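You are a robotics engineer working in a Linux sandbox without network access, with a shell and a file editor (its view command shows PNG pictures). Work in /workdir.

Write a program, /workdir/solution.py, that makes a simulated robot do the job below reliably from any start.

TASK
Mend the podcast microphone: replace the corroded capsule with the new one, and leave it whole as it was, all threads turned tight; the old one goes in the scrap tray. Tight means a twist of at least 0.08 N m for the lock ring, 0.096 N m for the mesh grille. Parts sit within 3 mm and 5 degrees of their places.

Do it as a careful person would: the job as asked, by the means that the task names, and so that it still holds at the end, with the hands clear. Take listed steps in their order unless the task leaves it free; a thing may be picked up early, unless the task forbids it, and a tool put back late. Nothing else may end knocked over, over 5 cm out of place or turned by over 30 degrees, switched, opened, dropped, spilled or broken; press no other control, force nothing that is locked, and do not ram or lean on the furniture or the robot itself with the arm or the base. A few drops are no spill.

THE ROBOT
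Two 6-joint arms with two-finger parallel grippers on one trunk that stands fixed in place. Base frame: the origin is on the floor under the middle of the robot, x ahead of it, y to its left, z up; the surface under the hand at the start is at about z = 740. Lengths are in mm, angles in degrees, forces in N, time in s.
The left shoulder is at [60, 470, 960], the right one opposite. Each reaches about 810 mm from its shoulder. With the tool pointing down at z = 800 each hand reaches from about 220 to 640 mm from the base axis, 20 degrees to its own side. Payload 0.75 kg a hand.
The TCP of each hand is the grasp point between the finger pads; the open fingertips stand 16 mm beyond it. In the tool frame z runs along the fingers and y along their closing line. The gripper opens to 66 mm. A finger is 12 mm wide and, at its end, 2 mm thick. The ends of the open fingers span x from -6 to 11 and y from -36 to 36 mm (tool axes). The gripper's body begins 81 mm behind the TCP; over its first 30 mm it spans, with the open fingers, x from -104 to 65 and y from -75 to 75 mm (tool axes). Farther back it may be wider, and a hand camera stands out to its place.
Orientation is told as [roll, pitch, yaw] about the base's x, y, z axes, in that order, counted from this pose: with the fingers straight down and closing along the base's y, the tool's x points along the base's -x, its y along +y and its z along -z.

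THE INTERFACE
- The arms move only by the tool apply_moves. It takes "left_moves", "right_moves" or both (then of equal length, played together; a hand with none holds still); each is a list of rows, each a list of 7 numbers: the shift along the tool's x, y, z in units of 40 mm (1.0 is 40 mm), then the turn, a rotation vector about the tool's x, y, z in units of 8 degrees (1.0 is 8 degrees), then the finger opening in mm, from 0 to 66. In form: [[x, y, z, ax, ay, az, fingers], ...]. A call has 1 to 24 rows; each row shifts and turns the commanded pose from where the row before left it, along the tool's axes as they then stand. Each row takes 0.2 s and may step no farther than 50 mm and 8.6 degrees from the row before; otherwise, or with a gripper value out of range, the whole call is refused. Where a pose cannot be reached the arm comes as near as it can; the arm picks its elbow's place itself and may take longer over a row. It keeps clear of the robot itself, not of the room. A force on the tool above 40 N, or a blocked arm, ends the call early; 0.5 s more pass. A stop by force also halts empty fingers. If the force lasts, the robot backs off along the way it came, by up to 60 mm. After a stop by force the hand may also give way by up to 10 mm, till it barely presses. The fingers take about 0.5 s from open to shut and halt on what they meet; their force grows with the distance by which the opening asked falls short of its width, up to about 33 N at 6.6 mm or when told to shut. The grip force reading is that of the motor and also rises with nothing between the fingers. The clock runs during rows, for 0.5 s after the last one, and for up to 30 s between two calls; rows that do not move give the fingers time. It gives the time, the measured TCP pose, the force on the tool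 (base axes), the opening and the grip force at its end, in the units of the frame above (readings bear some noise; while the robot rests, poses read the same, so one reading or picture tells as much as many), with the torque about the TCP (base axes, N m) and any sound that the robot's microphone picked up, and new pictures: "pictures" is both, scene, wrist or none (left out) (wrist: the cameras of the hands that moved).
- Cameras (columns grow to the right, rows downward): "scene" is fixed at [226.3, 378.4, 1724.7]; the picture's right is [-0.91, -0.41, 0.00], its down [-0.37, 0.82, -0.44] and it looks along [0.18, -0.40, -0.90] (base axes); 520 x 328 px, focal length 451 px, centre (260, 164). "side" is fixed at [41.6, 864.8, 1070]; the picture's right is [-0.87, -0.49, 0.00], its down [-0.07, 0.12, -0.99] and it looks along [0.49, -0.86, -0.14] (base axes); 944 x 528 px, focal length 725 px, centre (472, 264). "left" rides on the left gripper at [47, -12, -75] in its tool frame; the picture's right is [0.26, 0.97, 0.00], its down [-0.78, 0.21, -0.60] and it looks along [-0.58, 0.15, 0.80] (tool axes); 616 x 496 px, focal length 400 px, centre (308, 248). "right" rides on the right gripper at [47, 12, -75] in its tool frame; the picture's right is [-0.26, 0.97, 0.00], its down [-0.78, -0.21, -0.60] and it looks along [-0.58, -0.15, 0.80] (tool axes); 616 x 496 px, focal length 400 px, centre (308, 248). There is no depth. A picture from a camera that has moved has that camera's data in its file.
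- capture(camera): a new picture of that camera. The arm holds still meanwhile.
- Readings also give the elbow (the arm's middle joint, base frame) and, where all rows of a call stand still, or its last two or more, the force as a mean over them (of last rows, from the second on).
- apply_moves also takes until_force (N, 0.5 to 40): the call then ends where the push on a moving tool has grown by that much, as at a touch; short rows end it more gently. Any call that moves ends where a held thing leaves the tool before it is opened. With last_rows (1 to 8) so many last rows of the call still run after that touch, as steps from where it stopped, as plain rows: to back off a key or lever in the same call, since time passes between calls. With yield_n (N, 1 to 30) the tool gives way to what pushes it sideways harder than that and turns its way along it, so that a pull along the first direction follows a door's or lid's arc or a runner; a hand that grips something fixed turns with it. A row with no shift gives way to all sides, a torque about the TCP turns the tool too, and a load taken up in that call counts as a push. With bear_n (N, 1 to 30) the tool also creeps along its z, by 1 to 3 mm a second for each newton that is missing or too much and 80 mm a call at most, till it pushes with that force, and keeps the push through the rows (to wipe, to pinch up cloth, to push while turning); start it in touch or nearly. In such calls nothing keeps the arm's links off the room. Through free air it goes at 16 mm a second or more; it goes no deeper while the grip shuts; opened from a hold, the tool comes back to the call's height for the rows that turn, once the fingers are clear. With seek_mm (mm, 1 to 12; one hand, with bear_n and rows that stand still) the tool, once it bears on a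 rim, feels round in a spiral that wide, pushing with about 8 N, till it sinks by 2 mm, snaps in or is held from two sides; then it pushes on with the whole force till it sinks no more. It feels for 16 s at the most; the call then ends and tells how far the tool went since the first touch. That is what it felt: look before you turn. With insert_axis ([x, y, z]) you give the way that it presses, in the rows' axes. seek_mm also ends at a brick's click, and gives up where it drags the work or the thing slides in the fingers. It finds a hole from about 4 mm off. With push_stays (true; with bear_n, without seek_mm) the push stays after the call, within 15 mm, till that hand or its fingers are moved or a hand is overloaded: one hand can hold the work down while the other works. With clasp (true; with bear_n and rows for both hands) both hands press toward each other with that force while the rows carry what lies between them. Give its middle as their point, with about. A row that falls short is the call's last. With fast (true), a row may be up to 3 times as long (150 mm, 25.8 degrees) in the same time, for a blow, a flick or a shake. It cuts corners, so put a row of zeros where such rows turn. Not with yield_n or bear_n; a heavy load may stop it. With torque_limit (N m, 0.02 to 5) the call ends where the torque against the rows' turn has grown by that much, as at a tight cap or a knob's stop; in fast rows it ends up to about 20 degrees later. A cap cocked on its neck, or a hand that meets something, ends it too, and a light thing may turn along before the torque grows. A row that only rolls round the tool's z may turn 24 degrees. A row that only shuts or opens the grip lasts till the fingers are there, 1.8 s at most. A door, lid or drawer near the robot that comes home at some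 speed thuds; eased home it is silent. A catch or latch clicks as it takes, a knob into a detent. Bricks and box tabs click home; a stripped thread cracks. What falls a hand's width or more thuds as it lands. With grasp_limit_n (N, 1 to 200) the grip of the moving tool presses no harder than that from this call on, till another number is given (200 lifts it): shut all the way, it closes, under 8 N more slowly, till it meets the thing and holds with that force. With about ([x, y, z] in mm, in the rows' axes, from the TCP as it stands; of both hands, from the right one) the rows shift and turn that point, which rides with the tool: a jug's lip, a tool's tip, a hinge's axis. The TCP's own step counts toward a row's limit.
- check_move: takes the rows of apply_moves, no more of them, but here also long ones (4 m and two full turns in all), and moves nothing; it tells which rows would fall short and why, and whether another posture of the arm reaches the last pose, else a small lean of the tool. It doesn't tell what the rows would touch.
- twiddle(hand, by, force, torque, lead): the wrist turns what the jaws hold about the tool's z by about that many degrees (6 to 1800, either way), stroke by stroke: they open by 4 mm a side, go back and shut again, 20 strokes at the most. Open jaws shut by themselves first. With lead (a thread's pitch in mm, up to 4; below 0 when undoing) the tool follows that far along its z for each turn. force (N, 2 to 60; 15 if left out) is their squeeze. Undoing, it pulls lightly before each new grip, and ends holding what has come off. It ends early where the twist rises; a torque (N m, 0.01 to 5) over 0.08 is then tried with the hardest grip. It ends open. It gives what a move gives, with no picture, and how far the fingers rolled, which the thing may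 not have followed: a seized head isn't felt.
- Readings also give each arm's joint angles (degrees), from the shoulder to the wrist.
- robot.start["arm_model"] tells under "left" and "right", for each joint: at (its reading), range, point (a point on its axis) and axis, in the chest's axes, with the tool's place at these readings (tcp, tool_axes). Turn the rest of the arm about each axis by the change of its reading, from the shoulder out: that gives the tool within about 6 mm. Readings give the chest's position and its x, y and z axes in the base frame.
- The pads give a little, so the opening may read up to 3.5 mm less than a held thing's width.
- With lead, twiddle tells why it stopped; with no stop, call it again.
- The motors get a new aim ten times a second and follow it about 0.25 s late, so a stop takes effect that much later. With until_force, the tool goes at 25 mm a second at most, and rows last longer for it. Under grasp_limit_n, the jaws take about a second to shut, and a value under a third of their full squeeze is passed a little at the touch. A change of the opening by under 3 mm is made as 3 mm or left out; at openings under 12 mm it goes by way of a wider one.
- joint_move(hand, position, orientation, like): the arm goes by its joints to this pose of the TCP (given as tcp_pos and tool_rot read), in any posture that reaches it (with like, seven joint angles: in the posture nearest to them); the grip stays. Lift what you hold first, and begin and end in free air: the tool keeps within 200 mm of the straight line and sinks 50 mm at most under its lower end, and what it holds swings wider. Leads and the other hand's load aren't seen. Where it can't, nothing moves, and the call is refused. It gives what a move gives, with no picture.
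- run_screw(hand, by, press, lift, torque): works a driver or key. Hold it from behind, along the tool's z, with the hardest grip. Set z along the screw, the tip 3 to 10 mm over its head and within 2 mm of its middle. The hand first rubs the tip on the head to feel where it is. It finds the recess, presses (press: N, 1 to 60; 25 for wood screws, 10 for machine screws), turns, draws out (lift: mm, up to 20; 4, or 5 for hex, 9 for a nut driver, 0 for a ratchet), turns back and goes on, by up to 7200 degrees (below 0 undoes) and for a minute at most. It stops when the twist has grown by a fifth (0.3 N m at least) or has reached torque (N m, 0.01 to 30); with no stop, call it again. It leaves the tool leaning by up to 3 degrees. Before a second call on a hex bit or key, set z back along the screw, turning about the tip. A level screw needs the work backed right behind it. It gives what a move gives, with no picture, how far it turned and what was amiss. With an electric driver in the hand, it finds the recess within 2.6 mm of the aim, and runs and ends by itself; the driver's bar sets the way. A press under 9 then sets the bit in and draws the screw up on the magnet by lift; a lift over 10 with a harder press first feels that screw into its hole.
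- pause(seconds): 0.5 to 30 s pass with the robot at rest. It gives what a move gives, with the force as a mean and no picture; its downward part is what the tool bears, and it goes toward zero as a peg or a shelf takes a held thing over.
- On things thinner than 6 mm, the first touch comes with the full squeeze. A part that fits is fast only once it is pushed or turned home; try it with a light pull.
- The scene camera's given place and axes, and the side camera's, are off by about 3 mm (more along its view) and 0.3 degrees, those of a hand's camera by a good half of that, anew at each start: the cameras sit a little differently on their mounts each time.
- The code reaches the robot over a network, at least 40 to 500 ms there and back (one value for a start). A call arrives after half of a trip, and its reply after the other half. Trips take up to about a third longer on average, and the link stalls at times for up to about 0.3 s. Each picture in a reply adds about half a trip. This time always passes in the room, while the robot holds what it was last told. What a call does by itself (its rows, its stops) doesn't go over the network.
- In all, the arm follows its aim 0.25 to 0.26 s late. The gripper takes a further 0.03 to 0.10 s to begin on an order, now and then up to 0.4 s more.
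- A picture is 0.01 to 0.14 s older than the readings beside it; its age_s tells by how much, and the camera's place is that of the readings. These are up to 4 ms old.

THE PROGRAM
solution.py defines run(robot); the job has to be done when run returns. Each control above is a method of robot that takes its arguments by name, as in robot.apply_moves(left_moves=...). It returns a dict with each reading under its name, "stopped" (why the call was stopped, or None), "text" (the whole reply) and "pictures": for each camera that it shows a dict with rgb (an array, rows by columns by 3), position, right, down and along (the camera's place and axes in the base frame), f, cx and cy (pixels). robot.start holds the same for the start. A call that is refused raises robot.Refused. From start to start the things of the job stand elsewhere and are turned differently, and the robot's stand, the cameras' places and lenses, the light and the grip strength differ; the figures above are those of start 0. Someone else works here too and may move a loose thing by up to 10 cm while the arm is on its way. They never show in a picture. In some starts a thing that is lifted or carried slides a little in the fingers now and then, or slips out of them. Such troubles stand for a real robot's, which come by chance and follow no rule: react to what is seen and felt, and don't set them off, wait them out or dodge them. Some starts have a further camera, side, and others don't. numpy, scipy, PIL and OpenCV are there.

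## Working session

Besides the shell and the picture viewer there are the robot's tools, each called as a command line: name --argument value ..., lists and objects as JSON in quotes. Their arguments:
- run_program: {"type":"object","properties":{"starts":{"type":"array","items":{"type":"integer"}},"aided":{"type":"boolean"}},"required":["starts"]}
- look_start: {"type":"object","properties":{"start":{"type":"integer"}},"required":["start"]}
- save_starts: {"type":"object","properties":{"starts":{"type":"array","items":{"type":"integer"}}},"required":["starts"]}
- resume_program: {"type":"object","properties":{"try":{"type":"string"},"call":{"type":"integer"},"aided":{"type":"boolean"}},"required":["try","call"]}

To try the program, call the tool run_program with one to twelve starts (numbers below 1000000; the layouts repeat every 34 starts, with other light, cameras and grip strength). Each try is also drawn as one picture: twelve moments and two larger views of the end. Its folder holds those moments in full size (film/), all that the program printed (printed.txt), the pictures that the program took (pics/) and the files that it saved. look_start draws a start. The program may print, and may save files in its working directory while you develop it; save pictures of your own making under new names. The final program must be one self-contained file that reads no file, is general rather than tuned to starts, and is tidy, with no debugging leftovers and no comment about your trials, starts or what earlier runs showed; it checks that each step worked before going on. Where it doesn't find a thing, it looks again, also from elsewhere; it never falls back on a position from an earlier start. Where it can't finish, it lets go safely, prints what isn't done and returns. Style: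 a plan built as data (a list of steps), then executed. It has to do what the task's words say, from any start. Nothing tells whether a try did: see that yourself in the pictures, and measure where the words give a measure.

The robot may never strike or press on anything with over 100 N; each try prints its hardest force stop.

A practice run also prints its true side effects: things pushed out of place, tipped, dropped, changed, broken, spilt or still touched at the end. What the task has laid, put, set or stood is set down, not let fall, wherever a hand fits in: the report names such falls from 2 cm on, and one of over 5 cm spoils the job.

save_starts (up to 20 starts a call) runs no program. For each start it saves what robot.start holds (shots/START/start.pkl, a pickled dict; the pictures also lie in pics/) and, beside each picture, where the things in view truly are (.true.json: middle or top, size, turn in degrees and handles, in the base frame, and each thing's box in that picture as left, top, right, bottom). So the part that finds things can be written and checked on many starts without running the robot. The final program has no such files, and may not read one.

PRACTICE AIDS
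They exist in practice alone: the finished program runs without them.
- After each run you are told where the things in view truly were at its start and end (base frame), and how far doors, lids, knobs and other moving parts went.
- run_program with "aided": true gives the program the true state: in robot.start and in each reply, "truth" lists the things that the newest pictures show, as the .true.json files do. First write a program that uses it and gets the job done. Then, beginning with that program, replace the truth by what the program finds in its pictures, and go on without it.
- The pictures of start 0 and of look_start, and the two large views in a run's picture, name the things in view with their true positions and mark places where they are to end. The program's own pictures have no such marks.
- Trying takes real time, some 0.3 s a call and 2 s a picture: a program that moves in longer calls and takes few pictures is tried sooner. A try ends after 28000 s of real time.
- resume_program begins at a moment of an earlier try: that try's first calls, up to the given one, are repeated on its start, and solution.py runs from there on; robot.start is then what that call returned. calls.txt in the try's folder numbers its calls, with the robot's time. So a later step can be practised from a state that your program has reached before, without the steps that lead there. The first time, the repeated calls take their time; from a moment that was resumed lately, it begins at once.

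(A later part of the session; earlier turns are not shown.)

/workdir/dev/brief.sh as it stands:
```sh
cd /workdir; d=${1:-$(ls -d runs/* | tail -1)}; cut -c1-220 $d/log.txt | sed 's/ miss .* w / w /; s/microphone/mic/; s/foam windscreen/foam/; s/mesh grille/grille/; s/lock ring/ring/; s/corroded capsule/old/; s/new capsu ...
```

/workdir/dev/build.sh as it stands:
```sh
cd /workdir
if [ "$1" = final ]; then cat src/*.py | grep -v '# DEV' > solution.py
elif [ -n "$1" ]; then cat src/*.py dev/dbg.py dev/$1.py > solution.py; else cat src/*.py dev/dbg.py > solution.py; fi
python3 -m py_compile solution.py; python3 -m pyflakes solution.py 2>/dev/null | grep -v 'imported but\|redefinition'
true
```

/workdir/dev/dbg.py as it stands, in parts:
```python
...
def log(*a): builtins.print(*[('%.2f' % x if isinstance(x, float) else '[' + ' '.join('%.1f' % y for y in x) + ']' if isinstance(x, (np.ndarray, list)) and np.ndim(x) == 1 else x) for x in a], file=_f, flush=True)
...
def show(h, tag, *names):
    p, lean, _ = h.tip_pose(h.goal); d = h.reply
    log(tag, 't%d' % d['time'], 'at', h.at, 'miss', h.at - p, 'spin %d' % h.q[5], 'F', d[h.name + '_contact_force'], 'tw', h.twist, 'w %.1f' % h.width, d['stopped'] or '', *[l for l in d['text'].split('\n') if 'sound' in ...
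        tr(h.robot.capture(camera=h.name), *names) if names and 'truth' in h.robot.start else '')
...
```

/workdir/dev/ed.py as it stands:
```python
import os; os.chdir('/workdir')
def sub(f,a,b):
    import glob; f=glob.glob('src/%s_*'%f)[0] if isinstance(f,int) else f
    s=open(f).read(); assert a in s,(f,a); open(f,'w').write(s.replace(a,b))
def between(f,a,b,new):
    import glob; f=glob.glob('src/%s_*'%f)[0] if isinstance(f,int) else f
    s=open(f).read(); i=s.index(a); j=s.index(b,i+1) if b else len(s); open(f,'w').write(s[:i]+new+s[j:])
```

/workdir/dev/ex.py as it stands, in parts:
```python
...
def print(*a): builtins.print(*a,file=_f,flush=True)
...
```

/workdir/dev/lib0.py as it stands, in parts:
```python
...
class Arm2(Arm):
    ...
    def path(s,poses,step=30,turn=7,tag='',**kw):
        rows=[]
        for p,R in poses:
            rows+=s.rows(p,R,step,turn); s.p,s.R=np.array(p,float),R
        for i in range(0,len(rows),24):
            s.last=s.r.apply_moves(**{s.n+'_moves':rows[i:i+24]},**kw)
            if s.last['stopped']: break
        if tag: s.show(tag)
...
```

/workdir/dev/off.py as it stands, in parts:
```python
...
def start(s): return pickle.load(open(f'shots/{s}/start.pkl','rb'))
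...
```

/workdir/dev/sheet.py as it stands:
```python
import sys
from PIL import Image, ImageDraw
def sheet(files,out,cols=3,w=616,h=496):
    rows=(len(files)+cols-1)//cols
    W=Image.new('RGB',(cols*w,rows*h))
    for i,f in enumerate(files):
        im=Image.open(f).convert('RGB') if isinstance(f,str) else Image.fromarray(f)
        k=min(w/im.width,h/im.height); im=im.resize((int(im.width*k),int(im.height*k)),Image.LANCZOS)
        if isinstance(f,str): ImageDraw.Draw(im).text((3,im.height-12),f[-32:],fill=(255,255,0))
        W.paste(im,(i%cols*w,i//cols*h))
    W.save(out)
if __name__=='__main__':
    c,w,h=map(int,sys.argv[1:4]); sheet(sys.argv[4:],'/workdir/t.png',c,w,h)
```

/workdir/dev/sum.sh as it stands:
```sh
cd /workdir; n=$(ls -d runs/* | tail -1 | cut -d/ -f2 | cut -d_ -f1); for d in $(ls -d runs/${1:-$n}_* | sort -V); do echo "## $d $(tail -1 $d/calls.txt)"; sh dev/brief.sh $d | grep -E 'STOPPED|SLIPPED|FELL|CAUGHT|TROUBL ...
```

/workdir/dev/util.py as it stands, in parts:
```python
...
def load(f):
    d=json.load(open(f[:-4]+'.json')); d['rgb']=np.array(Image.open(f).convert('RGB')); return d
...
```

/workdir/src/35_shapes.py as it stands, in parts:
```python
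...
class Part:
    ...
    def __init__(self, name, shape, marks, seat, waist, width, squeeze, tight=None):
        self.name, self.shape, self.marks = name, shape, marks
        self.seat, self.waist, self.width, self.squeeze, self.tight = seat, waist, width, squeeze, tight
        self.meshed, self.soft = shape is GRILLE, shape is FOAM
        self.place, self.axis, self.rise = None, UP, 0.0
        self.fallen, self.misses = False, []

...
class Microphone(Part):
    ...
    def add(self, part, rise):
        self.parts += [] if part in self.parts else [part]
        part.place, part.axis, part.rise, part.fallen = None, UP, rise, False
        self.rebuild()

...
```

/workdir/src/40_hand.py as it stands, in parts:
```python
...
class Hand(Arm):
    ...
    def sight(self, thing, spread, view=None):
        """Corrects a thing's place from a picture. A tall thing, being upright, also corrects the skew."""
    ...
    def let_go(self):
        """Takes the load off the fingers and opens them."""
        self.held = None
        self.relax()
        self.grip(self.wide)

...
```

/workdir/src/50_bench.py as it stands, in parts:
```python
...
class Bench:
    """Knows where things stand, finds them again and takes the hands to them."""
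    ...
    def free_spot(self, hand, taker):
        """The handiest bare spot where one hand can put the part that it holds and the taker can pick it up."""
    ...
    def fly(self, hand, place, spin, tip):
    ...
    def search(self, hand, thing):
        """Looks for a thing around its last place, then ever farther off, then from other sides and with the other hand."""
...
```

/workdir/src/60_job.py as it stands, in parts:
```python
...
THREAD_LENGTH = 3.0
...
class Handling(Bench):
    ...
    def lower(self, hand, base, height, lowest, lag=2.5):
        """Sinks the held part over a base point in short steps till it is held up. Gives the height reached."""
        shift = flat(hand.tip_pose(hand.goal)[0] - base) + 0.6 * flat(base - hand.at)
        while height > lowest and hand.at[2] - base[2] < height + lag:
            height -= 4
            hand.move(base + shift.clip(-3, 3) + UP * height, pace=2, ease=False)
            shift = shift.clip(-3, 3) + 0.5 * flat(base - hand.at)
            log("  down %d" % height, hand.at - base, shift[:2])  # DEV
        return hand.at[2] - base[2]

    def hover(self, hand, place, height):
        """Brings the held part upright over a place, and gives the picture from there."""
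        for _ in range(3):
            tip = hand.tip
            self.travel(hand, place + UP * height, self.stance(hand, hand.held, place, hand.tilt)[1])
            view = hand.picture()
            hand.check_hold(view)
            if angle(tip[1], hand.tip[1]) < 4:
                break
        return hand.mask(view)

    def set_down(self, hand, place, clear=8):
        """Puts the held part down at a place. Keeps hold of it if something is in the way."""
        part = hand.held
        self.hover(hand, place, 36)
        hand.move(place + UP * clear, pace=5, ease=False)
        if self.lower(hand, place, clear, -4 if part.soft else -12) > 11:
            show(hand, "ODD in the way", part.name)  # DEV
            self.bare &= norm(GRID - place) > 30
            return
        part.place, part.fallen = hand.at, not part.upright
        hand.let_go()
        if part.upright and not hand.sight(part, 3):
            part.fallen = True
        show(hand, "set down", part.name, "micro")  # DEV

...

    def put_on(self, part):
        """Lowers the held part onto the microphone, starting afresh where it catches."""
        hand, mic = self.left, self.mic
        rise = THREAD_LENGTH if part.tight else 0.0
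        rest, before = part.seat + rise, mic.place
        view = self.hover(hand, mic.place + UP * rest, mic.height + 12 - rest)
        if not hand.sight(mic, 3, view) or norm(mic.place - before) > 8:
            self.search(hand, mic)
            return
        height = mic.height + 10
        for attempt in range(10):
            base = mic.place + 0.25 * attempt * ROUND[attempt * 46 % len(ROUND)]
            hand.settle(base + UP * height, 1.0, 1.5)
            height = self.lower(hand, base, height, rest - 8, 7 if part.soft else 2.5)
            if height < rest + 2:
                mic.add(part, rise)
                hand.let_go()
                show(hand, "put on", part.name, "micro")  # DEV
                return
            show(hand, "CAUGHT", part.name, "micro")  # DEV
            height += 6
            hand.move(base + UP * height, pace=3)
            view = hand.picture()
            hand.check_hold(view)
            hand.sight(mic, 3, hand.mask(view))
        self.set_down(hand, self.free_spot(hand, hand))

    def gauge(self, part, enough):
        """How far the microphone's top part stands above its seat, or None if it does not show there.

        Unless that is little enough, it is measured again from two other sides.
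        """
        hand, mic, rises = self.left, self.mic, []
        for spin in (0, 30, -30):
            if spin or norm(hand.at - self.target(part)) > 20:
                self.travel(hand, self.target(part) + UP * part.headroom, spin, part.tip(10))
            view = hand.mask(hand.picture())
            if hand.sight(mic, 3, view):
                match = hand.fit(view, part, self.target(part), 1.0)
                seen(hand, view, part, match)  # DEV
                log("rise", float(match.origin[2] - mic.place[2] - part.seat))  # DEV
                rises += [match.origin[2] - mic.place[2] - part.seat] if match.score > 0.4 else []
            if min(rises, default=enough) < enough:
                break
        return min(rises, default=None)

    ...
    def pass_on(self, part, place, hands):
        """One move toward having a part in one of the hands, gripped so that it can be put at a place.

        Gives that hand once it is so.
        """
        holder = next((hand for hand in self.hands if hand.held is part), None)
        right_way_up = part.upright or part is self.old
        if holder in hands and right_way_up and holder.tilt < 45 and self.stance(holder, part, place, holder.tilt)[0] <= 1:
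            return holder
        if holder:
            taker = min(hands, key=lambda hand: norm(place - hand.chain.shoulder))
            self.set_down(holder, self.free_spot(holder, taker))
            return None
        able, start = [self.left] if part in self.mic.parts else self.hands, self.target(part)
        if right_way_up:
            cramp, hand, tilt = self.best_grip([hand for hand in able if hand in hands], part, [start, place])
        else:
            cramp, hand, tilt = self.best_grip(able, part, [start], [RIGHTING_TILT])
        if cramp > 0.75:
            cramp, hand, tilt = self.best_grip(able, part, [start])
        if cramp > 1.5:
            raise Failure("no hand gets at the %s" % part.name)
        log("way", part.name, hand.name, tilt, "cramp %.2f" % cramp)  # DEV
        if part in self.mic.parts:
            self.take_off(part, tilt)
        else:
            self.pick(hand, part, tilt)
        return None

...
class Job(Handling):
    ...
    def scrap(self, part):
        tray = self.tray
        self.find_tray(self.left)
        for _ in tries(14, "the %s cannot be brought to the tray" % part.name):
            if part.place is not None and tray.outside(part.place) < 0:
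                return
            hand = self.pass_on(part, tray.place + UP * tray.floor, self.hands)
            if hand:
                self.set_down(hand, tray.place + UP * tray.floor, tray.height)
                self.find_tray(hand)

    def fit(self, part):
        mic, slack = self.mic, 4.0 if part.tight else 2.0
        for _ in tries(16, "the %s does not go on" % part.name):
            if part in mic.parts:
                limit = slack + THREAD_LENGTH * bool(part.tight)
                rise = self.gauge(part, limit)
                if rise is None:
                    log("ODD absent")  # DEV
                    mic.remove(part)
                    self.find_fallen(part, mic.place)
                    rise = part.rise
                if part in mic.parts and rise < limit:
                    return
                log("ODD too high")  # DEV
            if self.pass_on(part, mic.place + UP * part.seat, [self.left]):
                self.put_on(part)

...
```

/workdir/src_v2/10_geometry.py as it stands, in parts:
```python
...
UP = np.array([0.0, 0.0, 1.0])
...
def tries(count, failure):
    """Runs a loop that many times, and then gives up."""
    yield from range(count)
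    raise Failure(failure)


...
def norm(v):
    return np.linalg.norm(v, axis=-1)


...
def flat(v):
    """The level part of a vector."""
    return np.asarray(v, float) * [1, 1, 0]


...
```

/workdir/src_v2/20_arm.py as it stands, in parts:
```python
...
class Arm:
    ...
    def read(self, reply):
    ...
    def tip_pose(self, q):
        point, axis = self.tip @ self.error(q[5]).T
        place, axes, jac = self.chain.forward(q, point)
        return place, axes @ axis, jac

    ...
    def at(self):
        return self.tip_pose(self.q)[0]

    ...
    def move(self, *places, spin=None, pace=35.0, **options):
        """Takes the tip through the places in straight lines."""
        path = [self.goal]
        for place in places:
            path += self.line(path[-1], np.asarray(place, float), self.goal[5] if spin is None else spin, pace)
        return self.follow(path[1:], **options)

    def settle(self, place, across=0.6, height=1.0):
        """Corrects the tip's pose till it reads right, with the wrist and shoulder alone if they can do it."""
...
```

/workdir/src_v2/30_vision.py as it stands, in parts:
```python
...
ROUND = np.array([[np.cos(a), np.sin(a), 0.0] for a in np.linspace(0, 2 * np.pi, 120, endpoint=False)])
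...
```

View /workdir/t.png

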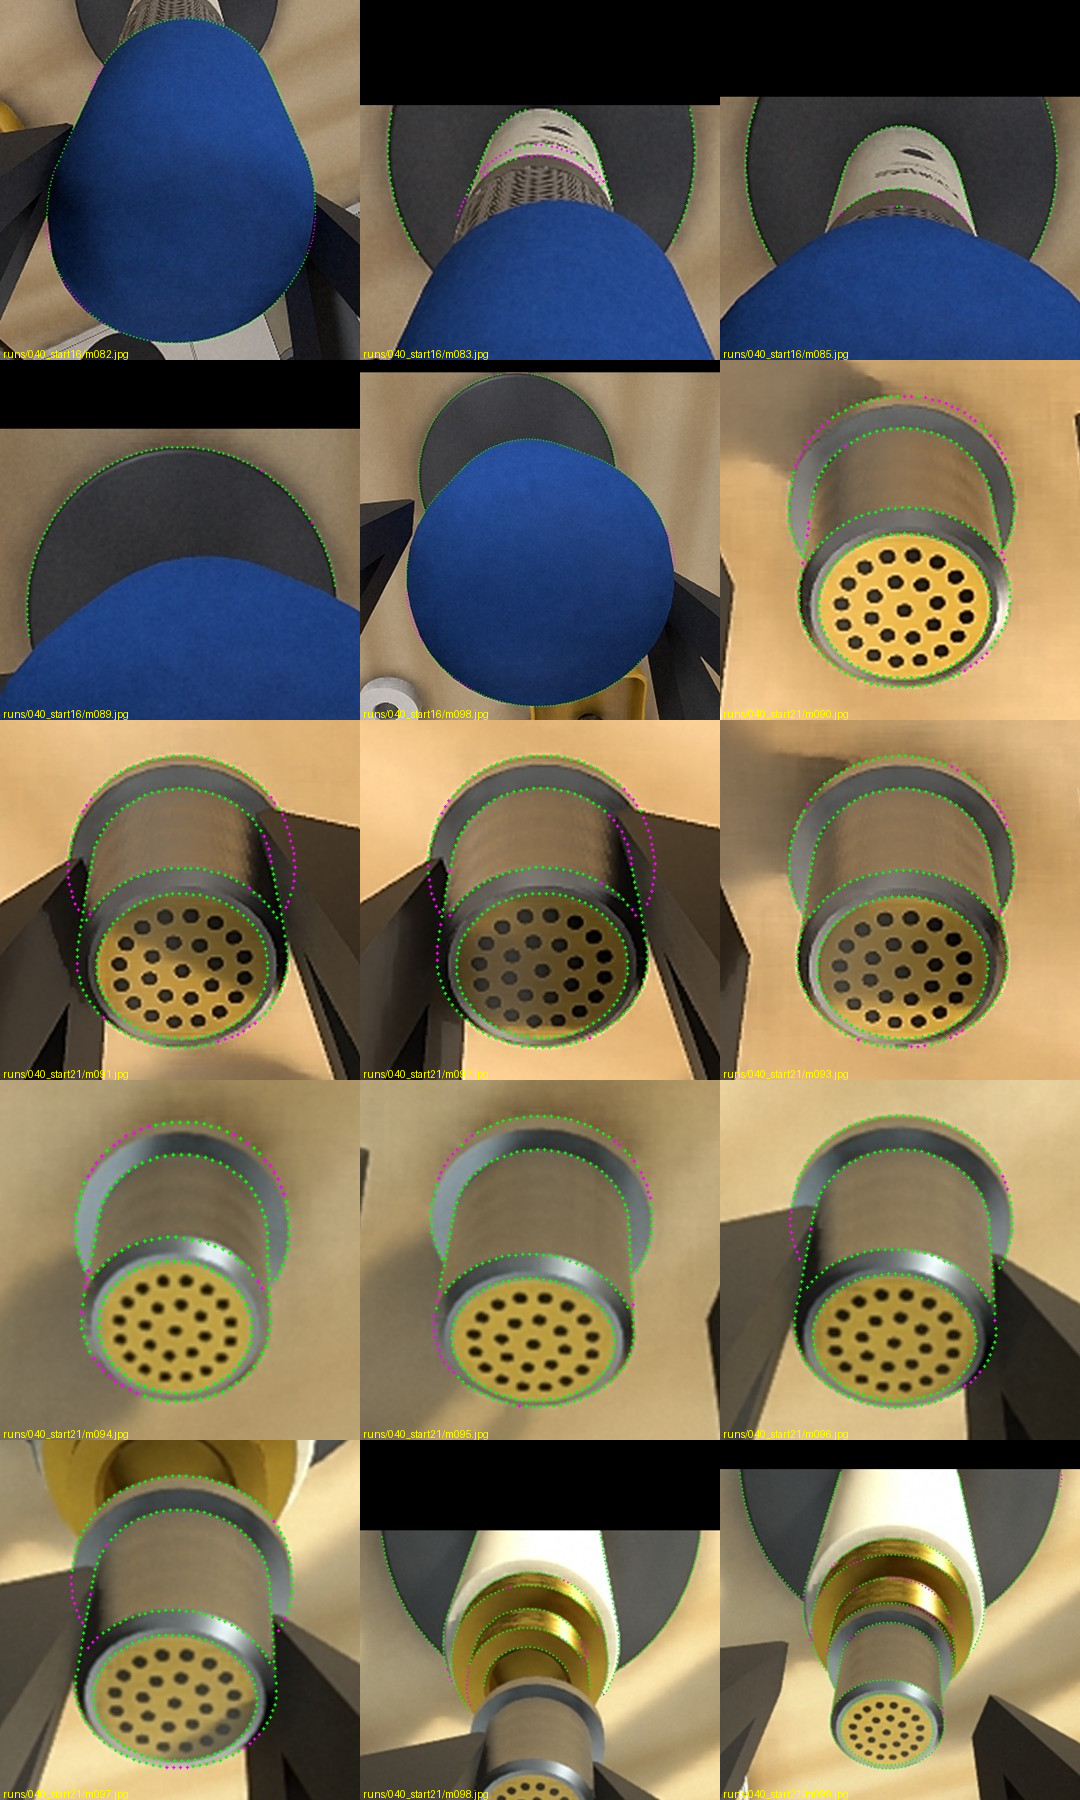

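```bash
cd /workdir && python3 - <<'E'
exec(open('/workdir/dev/ed.py').read())
between(60,"    def set_down(self, hand, place, clear=8):","            show(hand, \"ODD in the way\"",'''    def set_down(self, hand, place):
        """Puts the held part down at a place. Keeps hold of it if something is in the way."""
        part = hand.held
        self.hover(hand, place, 36)
        if self.lower(hand, place, 36, 12, 8) > 19 or self.lower(hand, place, 12, -4 if part.soft else -12) > 11:
''')
sub(60,"self.set_down(hand, tray.place + UP * tray.floor, tray.height)","self.set_down(hand, tray.place + UP * tray.floor)")
between(60,"        shift = flat(hand.tip_pose(hand.goal)[0] - base)","    def hover(",'''        shift = flat(hand.tip_pose(hand.goal)[0] - base) + 0.6 * flat(base - hand.at)
        while height > lowest:
            height, before = height - 4, hand.at[2]
            hand.move(base + shift.clip(-3, 3) + UP * height, pace=2, ease=False)
            shift = shift.clip(-3, 3) + 0.5 * flat(base - hand.at)
            log("  down %d" % height, hand.at - base, shift[:2])  # DEV
            if hand.at[2] > max(base[2] + height + lag, before - 3):
                break
        return hand.at[2] - base[2]

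''')
between(60,"    def put_on(self, part):","    def gauge(",'''    def put_on(self, part):
        """Lowers the held part onto the microphone. Each time that it catches, it is aimed a little differently."""
        hand, mic, catches = self.left, self.mic, part.catches
        rise = THREAD_LENGTH if part.tight else 0.0
        rest, height, before = part.seat + rise, mic.height + 10, mic.place
        view = self.hover(hand, mic.place + UP * rest, height + 2 - rest)
        if not hand.sight(mic, 3, view) or norm(mic.place - before) > 8:
            self.search(hand, mic)
            return
        base = mic.place + (0.8 if part.soft else 0.25) * (catches % 6) * ROUND[catches * 46 % len(ROUND)]
        hand.settle(base + UP * height, 1.0, 1.5)
        if self.lower(hand, base, height, rest - 8, 7 if part.soft else 2.5) < rest + 2:
            mic.add(part, rise)
            hand.let_go()
            show(hand, "put on", part.name, "micro")  # DEV
            return
        show(hand, "CAUGHT", part.name, "micro")  # DEV
        hand.move(base + UP * height, pace=3)
        part.catches += 1
        if part.catches % 6 == 0:
            self.set_down(hand, self.free_spot(hand, hand))

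''')
sub(35,"self.fallen, self.misses = False, []","self.fallen, self.misses, self.catches = False, [], 0")
sub(60,'tries(16, "the %s does not go on"','tries(30, "the %s does not go on"')
sub(60,"right_way_up and holder.tilt < 45 and","right_way_up and -7 < holder.tilt < 45 and")
E
cat > dev/p11.py <<'E'
_run=run
def run(robot):
    rng=np.random.default_rng(int(abs(sum(robot.start['left_tcp_pos']))*10)+SEED)
    plan={n:int(rng.integers(0,2)) for n in ('foam','grille','ring')}; plan.update(new=0,corroded=0)
    plan={n:k for n,k in plan.items() if n in DROPS}; log('PLAN',plan)
    armed=[0]; am=robot.apply_moves; fly=Bench.fly
    class R:
        def __getattr__(s,n): return getattr(robot,n)
        def apply_moves(s,**k):
            rows=k.get('left_moves') or k.get('right_moves')
            if armed[0] and len(rows)>=9:
                i=int(rng.integers(1,len(rows)-6))
                for r in rows[i:i+4]: r[6]=min(66,armed[0]+22)
                armed[0]=0; log('ODD drop at row',i,len(rows))
            return am(**k)
    def f(self,hand,place,spin,tip):
        if hand.held and norm(flat(place-hand.at))>60:
            for n in plan:
                if n in hand.held.name:
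                    plan[n]-=1
                    if plan[n]==-1: self.rise(hand); armed[0]=hand.held.width
        try: fly(self,hand,place,spin,tip)
        finally: armed[0]=0
    Bench.fly=f
    _run(R())
SEED=0; DROPS=('foam','grille','ring','new','corroded')
E
sh dev/build.sh p11; sed -i "s/s\/^STOPPED.\*torque.\*\/tq\/'/s\/^STOPPED.*torque.*\/tq\/; \/^STOPPED.* w [45][0-9].*left the tool *\$\/d'/" dev/sum.sh; cat dev/sum.sh
```

```text
cd /workdir; n=$(ls -d runs/* | tail -1 | cut -d/ -f2 | cut -d_ -f1); for d in $(ls -d runs/${1:-$n}_* | sort -V); do echo "## $d $(tail -1 $d/calls.txt)"; sh dev/brief.sh $d | grep -E 'STOPPED|SLIPPED|FELL|CAUGHT|TROUBLE|RETRY|stroke 0\.[0-9]*[1-9]|^rise|ODD|^way.*(right|cramp 0.[1-9]|cramp 1)' | sed 's/; the commanded pose is now the measured one//; s/^\(stroke [0-9.]* left [0-9.]*\) .*/\1/; s/^CAUGHT.* T \([a-z]*\) .*/CAUGHT \1/; s/^STOPPED.*torque.*/tq/; /^STOPPED.* w [45][0-9].*left the tool *$/d' | cut -c1-200 | awk '/^rise|^stroke|^CAUGHT|^way|^tq/{printf "%s; ",$0; next}{print}'; echo; done
```

run_program --starts '[28,29,30,31,32,33]' --aided true

```text
start 28: the program ran to its end; ended at 1091 s after 510 calls; force stops 0; side effects: none; picture: runs/041_start28/film.png
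truly, at the start (base frame, mm): podcast microphone middle [401.0, 138.0, 796.0], turned -97.0 degrees; new capsule middle [281.0, -146.0, 755.0], turned -102.0 degrees; foam windscreen middle [401.0, 138.0, 876.0], turned -97.0 degrees; mesh grille middle [401.0, 138.0, 864.0], turned -97.0 degrees; scrap tray top [406.0, -82.0, 744.0], turned 103.0 degrees; capsule holder middle [312.0, -90.0, 746.0], turned 90.0 degrees; scrap tray middle [406.0, -82.0, 753.0], turned 103.0 degrees; black keycap middle [312.0, 406.0, 745.0], turned -84.0 degrees; orange keycap middle [372.0, 406.0, 745.0], turned -99.0 degrees; leaflet middle [661.0, 123.0, 873.0], turned -103.0 degrees
truly, at the end (base frame, mm): podcast microphone middle [401.0, 138.0, 796.0], turned -98.0 degrees; new capsule middle [365.0, -15.0, 752.0], turned -93.0 degrees; foam windscreen middle [302.0, 38.0, 769.0], turned -119.0 degrees; lock ring middle [324.0, 257.0, 747.0], turned 109.0 degrees; mesh grille middle [519.0, 220.0, 769.0], turned 99.0 degrees; corroded capsule middle [392.0, -92.0, 756.0], turned -43.0 degrees; scrap tray top [404.0, -84.0, 744.0], turned 103.0 degrees; red keycap middle [312.0, 510.0, 745.0], turned -94.0 degrees; red plug middle [358.0, -515.0, 745.0], turned 90.0 degrees; white keycap middle [372.0, 510.0, 745.0], turned -99.0 degrees; red plug middle [358.0, -475.0, 745.0], turned 90.0 degrees; purple keycap middle [312.0, 458.0, 745.0], turned -92.0 degrees; blue keycap middle [372.0, 458.0, 745.0], turned -84.0 degrees; yellow keycap middle [432.0, 510.0, 745.0], turned -92.0 degrees; black keycap middle [312.0, 406.0, 745.0], turned -84.0 degrees; green keycap middle [432.0, 458.0, 745.0], turned -90.0 degrees
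Trying again, because the foam windscreen has slipped from the fingers.
Trying again, because the corroded capsule has slipped from the fingers.
Trying again, because the new capsule has slipped from the fingers.
Stopped, because the new capsule does not go on. Not done: put the new capsule in; put the lock ring on; tighten the lock ring; put the mesh grille on; tighten the mesh grille; put the microphone back in its place; push the foam windscreen on; take the hands away.

start 29: the program ran to its end; ended at 3424 s after 1369 calls; force stops 0; side effects: scrap tray was pushed out of place; picture: runs/041_start29/film.png
truly, at the start (base frame, mm): podcast microphone middle [562.0, 211.0, 796.0], turned -92.0 degrees; new capsule middle [403.0, -47.0, 755.0], turned 121.0 degrees; foam windscreen middle [562.0, 211.0, 876.0], turned -92.0 degrees; mesh grille middle [562.0, 211.0, 864.0], turned -92.0 degrees; scrap tray top [525.0, 21.0, 744.0], turned 167.0 degrees; capsule holder middle [412.0, 10.0, 746.0], turned 90.0 degrees; scrap tray middle [525.0, 21.0, 753.0], turned 167.0 degrees
truly, at the end (base frame, mm): podcast microphone middle [540.0, 222.0, 796.0], turned -93.0 degrees; new capsule middle [382.0, -22.0, 752.0], turned -3.0 degrees; foam windscreen middle [429.0, 167.0, 769.0], turned -7.0 degrees; lock ring middle [553.0, 366.0, 747.0], turned 121.0 degrees; mesh grille middle [452.0, 372.0, 769.0], turned 33.0 degrees; corroded capsule middle [514.0, 9.0, 752.0], turned -101.0 degrees; scrap tray top [471.0, -27.0, 750.0], turned 141.0 degrees; red keycap middle [412.0, 610.0, 745.0], turned -94.0 degrees; purple keycap middle [412.0, 558.0, 745.0], turned -92.0 degrees; black keycap middle [412.0, 506.0, 745.0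], turned -84.0 degrees; white keycap middle [472.0, 610.0, 745.0], turned -99.0 degrees; blue keycap middle [472.0, 558.0, 745.0], turned -84.0 degrees; orange keycap middle [472.0, 506.0, 745.0], turned -99.0 degrees; yellow keycap middle [532.0, 610.0, 745.0], turned -92.0 degrees; green keycap middle [532.0, 558.0, 745.0], turned -90.0 degrees; red plug middle [458.0, -415.0, 745.0], turned 90.0 degrees
Trying again, because the foam windscreen has slipped from the fingers.
Trying again, because the mesh grille has slipped from the fingers.
Trying again, because the mesh grille has slipped from the fingers.
Trying again, because the corroded capsule has slipped from the fingers.
Trying again, because the corroded capsule has slipped from the fingers.
solution.py:729: RuntimeWarning: Mean of empty slice.
  gold = ramp(yellow[top].mean() - yellow[body & ~top].mean(), 0, 0.25) if top_shows else 0.5
  ret = ret.dtype.type(ret / rcount)
Stopped, because the new capsule is nowhere to be seen. Not done: put the new capsule in; put the lock ring on; tighten the lock ring; put the mesh grille on; tighten the mesh grille; put the microphone back in its place; push the foam windscreen on; take the hands away.

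start 30: the program ran to its end; ended at 651 s after 371 calls; force stops 0; side effects: none; picture: runs/041_start30/film.png
truly, at the start (base frame, mm): podcast microphone middle [481.0, 92.0, 796.0], turned -62.0 degrees; new capsule middle [327.0, -14.0, 755.0], turned -88.0 degrees; foam windscreen middle [481.0, 92.0, 876.0], turned -62.0 degrees; mesh grille middle [481.0, 92.0, 864.0], turned -62.0 degrees; scrap tray top [430.0, -188.0, 744.0], turned 24.0 degrees; capsule holder middle [412.0, -90.0, 746.0], turned 90.0 degrees; scrap tray middle [430.0, -188.0, 753.0], turned 24.0 degrees; black keycap middle [412.0, 406.0, 745.0], turned -84.0 degrees
truly, at the end (base frame, mm): podcast microphone middle [465.0, 107.0, 796.0], turned -62.0 degrees; new capsule middle [378.0, 11.0, 752.0], turned -8.0 degrees; foam windscreen middle [406.0, 240.0, 769.0], turned -54.0 degrees; lock ring middle [540.0, 272.0, 747.0], turned 153.0 degrees; mesh grille middle [490.0, 204.0, 769.0], turned 142.0 degrees; corroded capsule middle [438.0, -183.0, 756.0], turned 120.0 degrees; scrap tray top [431.0, -188.0, 744.0], turned 24.0 degrees; red keycap middle [412.0, 510.0, 745.0], turned -94.0 degrees; purple keycap middle [412.0, 458.0, 745.0], turned -92.0 degrees; white keycap middle [472.0, 510.0, 745.0], turned -99.0 degrees; red plug middle [458.0, -515.0, 745.0], turned 90.0 degrees; red plug middle [458.0, -475.0, 745.0], turned 90.0 degrees; keypad case middle [512.0, 660.0, 757.0], turned -90.0 degrees; black keycap middle [412.0, 406.0, 745.0], turned -84.0 degrees; blue keycap middle [472.0, 458.0, 745.0], turned -84.0 degrees; yellow keycap middle [532.0, 510.0, 745.0], turned -92.0 degrees
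Trying again, because the mesh grille has slipped from the fingers.
Trying again, because the corroded capsule has slipped from the fingers.
Trying again, because the new capsule has slipped from the fingers.
Stopped, because no hand gets at the new capsule. Not done: put the new capsule in; put the lock ring on; tighten the lock ring; put the mesh grille on; tighten the mesh grille; put the microphone back in its place; push the foam windscreen on; take the hands away.

start 31: the program ran to its end; ended at 1297 s after 724 calls; force stops 0; side effects: none; picture: runs/041_start31/film.png
truly, at the start (base frame, mm): podcast microphone middle [491.0, 137.0, 796.0], turned -97.0 degrees; new capsule middle [348.0, -54.0, 755.0], turned 65.0 degrees; foam windscreen middle [491.0, 137.0, 876.0], turned -97.0 degrees; mesh grille middle [491.0, 137.0, 864.0], turned -97.0 degrees; scrap tray top [552.0, -120.0, 744.0], turned -90.0 degrees; capsule holder middle [412.0, -90.0, 746.0], turned 90.0 degrees; black keycap middle [412.0, 406.0, 745.0], turned -84.0 degrees; scrap tray middle [552.0, -120.0, 753.0], turned -90.0 degrees; orange keycap middle [472.0, 406.0, 745.0], turned -99.0 degrees; purple keycap middle [412.0, 458.0, 745.0], turned -92.0 degrees; blue keycap middle [472.0, 458.0, 745.0], turned -84.0 degrees; red keycap middle [412.0, 510.0, 745.0], turned -94.0 degrees; green keycap middle [532.0, 458.0, 745.0], turned -90.0 degrees; white keycap middle [472.0, 510.0, 745.0], turned -99.0 degrees; jog wheel middle [592.0, 400.0, 748.0], turned 90.0 degrees
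truly, at the end (base frame, mm): podcast microphone middle [490.0, 137.0, 796.0], turned -98.0 degrees; new capsule middle [548.0, 283.0, 752.0], turned 166.0 degrees; foam windscreen middle [458.0, 280.0, 769.0], turned -85.0 degrees; lock ring middle [381.0, 229.0, 747.0], turned 129.0 degrees; mesh grille middle [371.0, 52.0, 769.0], turned 77.0 degrees; corroded capsule middle [354.0, 162.0, 752.0], turned 134.0 degrees; scrap tray top [555.0, -125.0, 744.0], turned -90.0 degrees; red keycap middle [412.0, 510.0, 745.0], turned -94.0 degrees; purple keycap middle [412.0, 458.0, 745.0], turned -92.0 degrees; red plug middle [458.0, -515.0, 745.0], turned 90.0 degrees; white keycap middle [472.0, 510.0, 745.0], turned -99.0 degrees; red plug middle [458.0, -475.0, 745.0], turned 90.0 degrees; keypad case middle [512.0, 660.0, 757.0], turned -90.0 degrees; black keycap middle [412.0, 406.0, 745.0], turned -84.0 degrees; blue keycap middle [472.0, 458.0, 745.0], turned -84.0 degrees; yellow keycap middle [532.0, 510.0, 745.0], turned -92.0 degrees
Trying again, because the corroded capsule has slipped from the fingers.
Trying again, because the new capsule has slipped from the fingers.
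Stopped, because the new capsule does not go on. Not done: put the new capsule in; put the lock ring on; tighten the lock ring; put the mesh grille on; tighten the mesh grille; put the microphone back in its place; push the foam windscreen on; take the hands away.

start 32: the program ran to its end; ended at 480 s after 282 calls; force stops 0; side effects: none; picture: runs/041_start32/film.png
truly, at the start (base frame, mm): podcast microphone middle [394.0, -17.0, 796.0], turned -89.0 degrees; new capsule middle [265.0, -56.0, 755.0], turned -136.0 degrees; foam windscreen middle [394.0, -17.0, 876.0], turned -89.0 degrees; mesh grille middle [394.0, -17.0, 864.0], turned -89.0 degrees; scrap tray top [452.0, -170.0, 744.0], turned -90.0 degrees; scrap tray middle [452.0, -170.0, 753.0], turned -90.0 degrees; capsule holder middle [312.0, -140.0, 746.0], turned 90.0 degrees; leaflet middle [658.0, 83.0, 873.0], turned -79.0 degrees; black keycap middle [312.0, 356.0, 745.0], turned -84.0 degrees; orange keycap middle [372.0, 356.0, 745.0], turned -99.0 degrees; jog wheel middle [492.0, 350.0, 748.0], turned 90.0 degrees; purple keycap middle [312.0, 408.0, 745.0], turned -92.0 degrees; blue keycap middle [372.0, 408.0, 745.0], turned -84.0 degrees; green keycap middle [432.0, 408.0, 745.0], turned -90.0 degrees; red plug middle [358.0, -525.0, 745.0], turned 90.0 degrees
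truly, at the end (base frame, mm): podcast microphone middle [367.0, 17.0, 796.0], turned -90.0 degrees; new capsule middle [265.0, -56.0, 755.0], turned -136.0 degrees; foam windscreen middle [310.0, 145.0, 769.0], turned -84.0 degrees; lock ring middle [367.0, 17.0, 852.0], turned -90.0 degrees; mesh grille middle [425.0, 144.0, 761.0], turned -38.0 degrees; corroded capsule middle [367.0, 17.0, 859.0], turned -90.0 degrees; scrap tray top [452.0, -170.0, 744.0], turned -90.0 degrees; red plug middle [358.0, -565.0, 745.0], turned 90.0 degrees; red plug middle [358.0, -525.0, 745.0], turned 90.0 degrees; keypad case middle [412.0, 610.0, 757.0], turned -90.0 degrees; red keycap middle [312.0, 460.0, 745.0], turned -94.0 degrees; white keycap middle [372.0, 460.0, 745.0], turned -99.0 degrees; purple keycap middle [312.0, 408.0, 745.0], turned -92.0 degrees; yellow keycap middle [432.0, 460.0, 745.0], turned -92.0 degrees; blue keycap middle [372.0, 408.0, 745.0], turned -84.0 degrees; red patch lead middle [474.0, -545.0, 742.0]
Trying again, because the mesh grille has slipped from the fingers.
Stopped, because the mesh grille cannot be set aside. Not done: set the mesh grille aside; unscrew the lock ring; set the lock ring aside; put the corroded capsule in the scrap tray; put the new capsule in; put the lock ring on; tighten the lock ring; put the mesh grille on; tighten the mesh grille; put the microphone back in its place; push the foam windscreen on; take the hands away.

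start 33: the program ran to its end; ended at 1204 s after 513 calls; force stops 0; side effects: none; picture: runs/041_start33/film.png
truly, at the start (base frame, mm): podcast microphone middle [475.0, 145.0, 796.0], turned -73.0 degrees; new capsule middle [606.0, 139.0, 755.0], turned 74.0 degrees; foam windscreen middle [475.0, 145.0, 876.0], turned -73.0 degrees; mesh grille middle [475.0, 145.0, 864.0], turned -73.0 degrees; scrap tray top [552.0, -20.0, 744.0], turned -90.0 degrees; capsule holder middle [412.0, 10.0, 746.0], turned 90.0 degrees; scrap tray middle [552.0, -20.0, 753.0], turned -90.0 degrees; red plug middle [458.0, -375.0, 745.0], turned 90.0 degrees
truly, at the end (base frame, mm): podcast microphone middle [475.0, 146.0, 796.0], turned -71.0 degrees; new capsule middle [606.0, 139.0, 755.0], turned 74.0 degrees; foam windscreen middle [505.0, 288.0, 769.0], turned -53.0 degrees; lock ring middle [337.0, 188.0, 747.0], turned -69.0 degrees; mesh grille middle [405.0, 270.0, 769.0], turned 118.0 degrees; corroded capsule middle [472.0, 136.0, 868.0], turned -73.0 degrees; scrap tray top [552.0, -20.0, 744.0], turned -90.0 degrees; purple keycap middle [412.0, 558.0, 745.0], turned -92.0 degrees; red keycap middle [412.0, 610.0, 745.0], turned -94.0 degrees; black keycap middle [412.0, 506.0, 745.0], turned -84.0 degrees; blue keycap middle [472.0, 558.0, 745.0], turned -84.0 degrees; white keycap middle [472.0, 610.0, 745.0], turned -99.0 degrees; orange keycap middle [472.0, 506.0, 745.0], turned -99.0 degrees; green keycap middle [532.0, 558.0, 745.0], turned -90.0 degrees; yellow keycap middle [532.0, 610.0, 745.0], turned -92.0 degrees; red plug middle [458.0, -415.0, 745.0], turned 90.0 degrees
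Trying again, because the lock ring has slipped from the fingers.
Trying again, because the left hand does not reach [344. 211. 736.].
Trying again, because the corroded capsule has slipped from the fingers.
Stopped, because no hand gets at the corroded capsule. Not done: put the corroded capsule in the scrap tray; put the new capsule in; put the lock ring on; tighten the lock ring; put the mesh grille on; tighten the mesh grille; put the microphone back in its place; push the foam windscreen on; take the hands away.
```

```bash
cd /workdir; sh dev/brief.sh runs/041_start28 | grep -v '  down' | sed -n '/RETRY the new/,$p' | cut -c1-170 | head -42
```

```text
RETRY the new has slipped from the fingers
SLIPPED t665 at [404.7 145.1 868.7] w 0.0  heard: thud T micro 401 138 796 y-98 t0 | new 365 -15 752 y-93 t98
  #76 see mic [395.1 132.9 743.7] d [-7.7 -9.4 -2.4 -1.0 0.8] score 0.91 dbt 0.23
  #77 see new [387.9 136.5 839.0] d [-3.3 1.3 -6.7 0.9 1.6] score 0.48 dbt 0.52 like -1.02
  #78 see new [698.2 -228.9 719.3] d [0.1 -1.0 -1.3 0.0 0.0] score 0.42 dbt 9.16 ax [0.9 -0.5 -0.1] like -0.22
  #79 see new [406.7 -51.0 716.0] d [-2.3 -2.7 0.7 -0.5 0.2] score 0.65 dbt 0.55 ax [-0.0 -0.0 -1.0] like -0.85
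  #80 see new [736.5 -242.5 719.3] d [0.2 1.3 0.8 -1.9 0.0] score 0.38 dbt 11.00 ax [0.5 -0.9 -0.1] like -0.17
  #81 see new [571.1 126.5 711.2] d [2.7 5.3 0.6 0.7 -0.5] score 0.31 dbt 0.56 ax [0.0 0.0 -1.0] like -0.24
  #82 see new [407.7 -49.7 714.4] d [-2.8 -2.2 0.3 -0.3 0.3] score 0.46 dbt 0.55 ax [-0.0 -0.0 -1.0] like -1.04
  #83 see new [714.4 -216.9 719.1] d [-0.1 -0.7 -0.6 -1.2 0.0] score 0.45 dbt 8.05 ax [1.0 -0.0 -0.1] like -0.18
  #84 see new [434.8 -158.9 718.9] d [-0.2 -0.9 0.3 -1.1 0.0] score 0.43 dbt 5.49 ax [-0.0 -1.0 -0.1] like -1.07
  #85 see new [501.3 -58.3 711.3] d [3.1 1.4 0.6 0.1 -0.5] score 0.25 dbt 0.53 ax [0.0 0.0 -1.0]
  #86 see new [381.3 387.6 720.2] d [1.0 10.2 2.9 -4.8 -0.0] score 0.43 dbt 4.51 ax [1.0 -0.1 -0.1] like -0.42
  #87 see new [402.6 435.6 720.0] d [0.9 5.8 1.7 0.7 -0.0] score 0.40 dbt 4.42 ax [-1.0 -0.0 -0.1] like -1.10
  #88 see new [339.9 447.7 719.2] d [0.1 -5.7 5.0 -4.7 -0.1] score 0.41 dbt 4.21 ax [-0.8 0.6 -0.1] like -0.44
  #89 see new [493.0 203.7 714.5] d [2.2 -6.1 1.9 -0.9 -0.6] score 0.54 dbt 0.56 ax [0.0 -0.0 -1.0] like -0.01
  #90 see new [530.3 187.3 720.6] d [1.4 38.5 -1.8 -3.4 -0.0] score 0.67 dbt 3.19 ax [-0.1 -1.0 -0.1] like 0.09
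FELL [531.2 202.4 741.4] [-0.1 -1.0 -0.1] T new 365 -15 752 y-93 t98
way new left 10 cramp 0.24
  #91 see new [520.1 218.2 713.2] d [-10.9 15.6 2.4 0.2 0.1] score 0.64 dbt 0.57 ax [-0.0 0.0 -1.0]
way new left 0 cramp 1.07
  #92 see new [521.3 240.1 722.9] d [-0.0 -10.1 11.8 -18.0 0.0] score 0.57 dbt 0.92 ax [0.7 0.7 -0.1]
way new left 5 cramp 1.35
  #93 see new [524.0 226.1 723.5] d [0.6 14.5 -19.0 2.3 0.1] score 0.58 dbt 0.90 ax [-0.0 1.0 -0.1]
way new left 5 cramp 0.76
  #94 see new [498.0 211.1 723.9] d [0.3 -17.0 11.9 -9.3 -0.1] score 0.60 dbt 0.92 ax [-0.6 -0.8 -0.1]
way new left 15 cramp 0.75
  #95 see new [509.1 238.4 724.0] d [0.1 8.7 2.3 -1.7 -0.1] score 0.65 dbt 0.92 ax [-0.5 0.9 -0.1]
way new left 10 cramp 0.68
  #96 see new [535.2 231.9 722.7] d [-1.3 7.3 -2.9 9.8 -0.0] score 0.64 dbt 0.94 ax [0.8 0.6 -0.1]
way new left 15 cramp 0.61
  #97 see new [520.2 199.0 723.3] d [0.6 -6.6 -8.4 12.0 0.1] score 0.60 dbt 0.89 ax [0.2 -1.0 -0.1]
way new left 5 cramp 0.52
  #98 see new [515.4 206.2 724.2] d [1.0 7.8 4.3 -8.7 -0.0] score 0.53 dbt 0.78 ax [-0.6 -0.8 -0.1]
way new left 5 cramp 0.77
  #99 see new [528.9 224.2 724.2] d [0.0 -8.2 -2.6 5.6 0.1] score 0.54 dbt 0.82 ax [0.8 0.6 -0.1]
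way new left 10 cramp 0.72
  #100 see new [544.2 235.5 727.3] d [3.1 12.6 17.9 8.3 -0.1] score 0.58 dbt 0.99 ax [1.0 0.1 -0.1]
way new left 10 cramp 0.64
  #101 see new [507.4 229.8 727.7] d [0.4 -11.3 -14.4 -16.4 0.2] score 0.64 dbt 0.86 ax [-0.7 0.7 -0.1]
way new left 0 cramp 0.64
  #102 see new [542.6 198.5 727.4] d [-0.3 11.1 -13.6 3.9 0.1] score 0.58 dbt 0.94 ax [0.9 -0.4 -0.1]
```

```bash
cd /workdir && for s in 28 29 30 31 32 33; do echo "# $s"; sh dev/brief.sh runs/041_start$s | grep -E 'FELL|ODD|SLIPPED' | sed 's/T micro[^|]*|//' | cut -c1-130; done
```

```text
# 28
ODD drop at row 5 15
ODD in the way t105 at [300.6 29.3 759.9] w 50.0  T foam 314 42 759 y-113 t0
SLIPPED t113 at [442.6 276.0 774.3] w 50.0   foam 314 42 769 y-113 t0
FELL [307.1 36.3 741.6] [0.0 0.0 1.0] T foam 314 42 769 y-113 t0
ODD drop at row 4 17
SLIPPED t489 at [398.0 -90.3 776.2] w 0.0  heard: thud T micro 401 138 796 y-98 t0
FELL [405.8 54.4 740.0] [0.5 0.9 -0.1] T old 415 63 752 y15 t98
ODD in the way t576 at [397.5 -92.6 760.1] w 19.1  T old 386 -98 771 y-34 t100
ODD drop at row 9 17
SLIPPED t665 at [404.7 145.1 868.7] w 0.0  heard: thud  new 365 -15 752 y-93 t98
FELL [531.2 202.4 741.4] [-0.1 -1.0 -0.1] T new 365 -15 752 y-93 t98
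# 29
ODD drop at row 14 24
ODD in the way t74 at [411.3 158.2 755.8] w 50.4  T foam 428 166 759 y-7 t3
SLIPPED t81 at [483.1 353.6 775.4] w 51.0   foam 429 167 769 y-7 t0
FELL [426.9 163.9 741.1] [0.0 0.0 1.0] T foam 429 167 769 y-7 t0
ODD drop at row 8 15
ODD in the way t259 at [527.1 365.8 772.8] w 38.6  T grille 527 365 769 y117 t0
ODD in the way t271 at [447.1 331.9 772.8] w 38.6  T grille 447 332 769 y111 t0
ODD in the way t283 at [400.2 253.0 773.7] w 38.6  T grille 401 254 769 y98 t0
ODD in the way t296 at [375.0 82.4 776.0] w 38.8  T grille 377 85 769 y78 t2
ODD in the way t311 at [466.0 425.8 771.6] w 38.8  T grille 465 425 769 y124 t0
ODD in the way t324 at [549.2 448.4 771.6] w 38.8  T grille 549 447 769 y126 t0
SLIPPED t328 at [543.7 450.1 855.9] w 0.0   grille 540 441 761 y171 t90
FELL [540.1 440.1 739.7] [-0.2 -1.0 -0.0] T grille 540 441 761 y171 t90
SLIPPED t358 at [537.2 443.8 763.5] w 0.0   grille 544 461 760 y-176 t90
FELL [555.1 460.7 739.6] [0.1 -1.0 -0.0] T grille 555 461 760 y6 t90
ODD drop at row 4 16
SLIPPED t586 at [521.4 15.2 778.2] w 0.0  heard: thud T micro 540 222 796 y-93 t0
FELL [530.6 136.4 740.2] [0.1 1.0 -0.1] T old 533 142 752 y101 t98
SLIPPED t638 at [532.2 147.7 869.9] w 0.0  T micro 540 222 796 y-93 t0
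FELL [577.0 68.2 740.1] [0.9 -0.5 -0.1] T old 578 75 752 y-106 t98
# 30
ODD drop at row 3 15
SLIPPED t267 at [505.3 255.0 771.1] w 9.4  heard: thud  grille 491 205 769 y142 t0
FELL [491.6 206.7 739.4] [0.0 0.0 1.0] T grille 490 204 769 y142 t0
ODD drop at row 2 13
SLIPPED t492 at [385.7 10.5 774.9] w 0.0  heard: thud  old 303 -73 752 y131 t98
FELL [307.5 -69.7 740.0] [0.7 0.7 -0.1] T old 303 -73 752 y131 t98
ODD drop at row 3 12
SLIPPED t615 at [469.9 110.5 861.6] w 0.0   new 378 11 752 y-8 t98
FELL [764.9 -144.2 740.5] [1.0 -0.0 -0.1] T new 378 11 752 y-8 t98
# 31
ODD drop at row 8 16
SLIPPED t382 at [313.5 13.0 772.7] w 0.8  heard: thud  old 328 -22 752 y-144 t98
FELL [334.5 -13.7 740.0] [0.6 -0.8 -0.1] T old 328 -22 752 y-144 t98
ODD drop at row 6 14
SLIPPED t500 at [492.5 142.6 858.1] w 0.2  heard: thud  new 480 59 752 y56 t98
FELL [484.1 65.4 739.8] [0.9 -0.5 -0.1] T new 480 59 752 y56 t98
ODD in the way t1216 at [553.0 295.4 760.0] w 18.9  T new 549 283 752 y166 t98
# 32
ODD drop at row 2 15
SLIPPED t217 at [421.0 151.7 773.0] w 0.0   grille 494 308 761 y-99 t90
FELL [495.7 307.6 740.1] [-1.0 0.2 0.0] T grille 494 308 761 y-99 t90
# 33
ODD drop at row 8 15
SLIPPED t351 at [357.3 56.5 773.8] w 0.0   ring 358 60 757 y128 t90
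FELL [359.2 56.2 739.8] [0.8 0.6 0.0] T ring 358 60 757 y128 t90
ODD drop at row 1 16
SLIPPED t467 at [340.2 -2.1 775.5] w 0.0  T micro 475 146 796 y-71 t0
FELL [576.6 219.4 747.4] [-0.0 -0.0 -1.0] T old 472 136 868 y-73 t0
```

```bash
cd /workdir && ls runs/041_start28/pics | wc -l; ls runs/041_start28/pics | tail -4; cat runs/041_start28/pics/$(ls runs/041_start28/pics | grep json | tail -1) | head -c 700; echo; ls runs/041_start28/pics | grep scene; du -sh runs; df -h . | tail -1; nproc; grep -n "66[0-9]\.. s\|67[0-9]\.. s" runs/041_start28/calls.txt | head -20
```

```text
270
562_left.json
562_left.png
565_left.json
565_left.png
{"position": [461.3, 272.3, 876.6], "right": [0.5816, 0.8012, -0.1405], "down": [0.546, -0.2566, 0.7976], "along": [0.603, -0.5407, -0.5866], "f": 399.9, "cx": 308.0, "cy": 248.0, "age_s": 0.037}
000_scene.json
000_scene.png
010_scene.json
010_scene.png
393_scene.json
393_scene.png
3.0G	runs
/dev/vda        252G  4.8G   77G   6% /
2
388:388 665.1 s apply_moves
389:389 665.2 s capture
390:390 666.1 s apply_moves
391:391 667.5 s apply_moves
392:392 670.5 s apply_moves
393:393 670.6 s capture
394:394 673.4 s apply_moves
395:395 673.5 s capture
396:396 679.4 s apply_moves
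397:397 679.5 s capture
```

```bash
cd /workdir && ls runs/041_start28/pics | grep png | tr '\n' ' ' | cut -c900-1500; echo; python3 - <<'E'
import json,glob,numpy as np
from PIL import Image
import sys; sys.path.insert(0,'/workdir/dev')
from sheet import sheet
out=[]
for s,P,last in ((28,[365,-15,752],60),(30,[378,11,752],25),(31,[548,283,752],12),(29,[382,-22,752],40),(31,[354,162,752],50)):
    n=0
    for f in sorted(glob.glob('/workdir/runs/041_start%d/pics/*.json'%s),key=lambda f:int(f.split('/')[-1].split('_')[0]))[-last:][::-1]:
        if 'true' in f: continue
        d=json.load(open(f)); l=np.array([d['right'],d['down'],d['along']])@(np.array(P)-d['position']); u=l[:2]/l[2]*d['f']+[d['cx'],d['cy']]
        if 30<u[0]<2*d['cx']-30 and 30<u[1]<2*d['cy']-30 and n<4:
            r=50*d['f']/l[2]; out.append(np.array(Image.open(f[:-4]+'png').convert('RGB').crop((u[0]-r,u[1]-r,u[0]+r,u[1]+r)))); n+=1; print(s,f[-14:],int(l[2]),end='; ')
sheet(out,'/workdir/t.png',6,200,200)
E
```

```text
ng 315_left.png 316_left.png 319_left.png 321_left.png 323_left.png 325_left.png 336_left.png 337_left.png 340_left.png 346_left.png 348_left.png 349_left.png 351_left.png 357_right.png 359_right.png 362_right.png 364_right.png 376_right.png 379_right.png 387_right.png 391_right.png 393_scene.png 396_right.png 409_right.png 412_right.png 417_left.png 420_left.png 422_left.png 434_left.png 437_left.png 441_left.png 443_left.png 445_left.png 447_left.png 450_left.png 451_left.png 454_left.png 457_left.png 461_left.png 466_left.png 469_left.png 472_left.png 476_left.png 479_left.png 482_left.png 4

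28 /546_left.json 312; 28 /537_left.json 339; 28 /491_left.json 345; 28 /482_left.json 287; 30 /414_left.json 366; 30 /412_left.json 341; 30 /410_left.json 336; 30 /400_left.json 131; 31 /769_left.json 239; 31 /754_left.json 237; 31 /734_left.json 236; 31 /731_left.json 101; 29 437_right.json 385; 29 430_right.json 330; 29 426_right.json 445; 29 422_right.json 278; 31 /782_left.json 91; 31 /769_left.json 120; 31 /767_left.json 107; 31 /756_left.json 92; 
```

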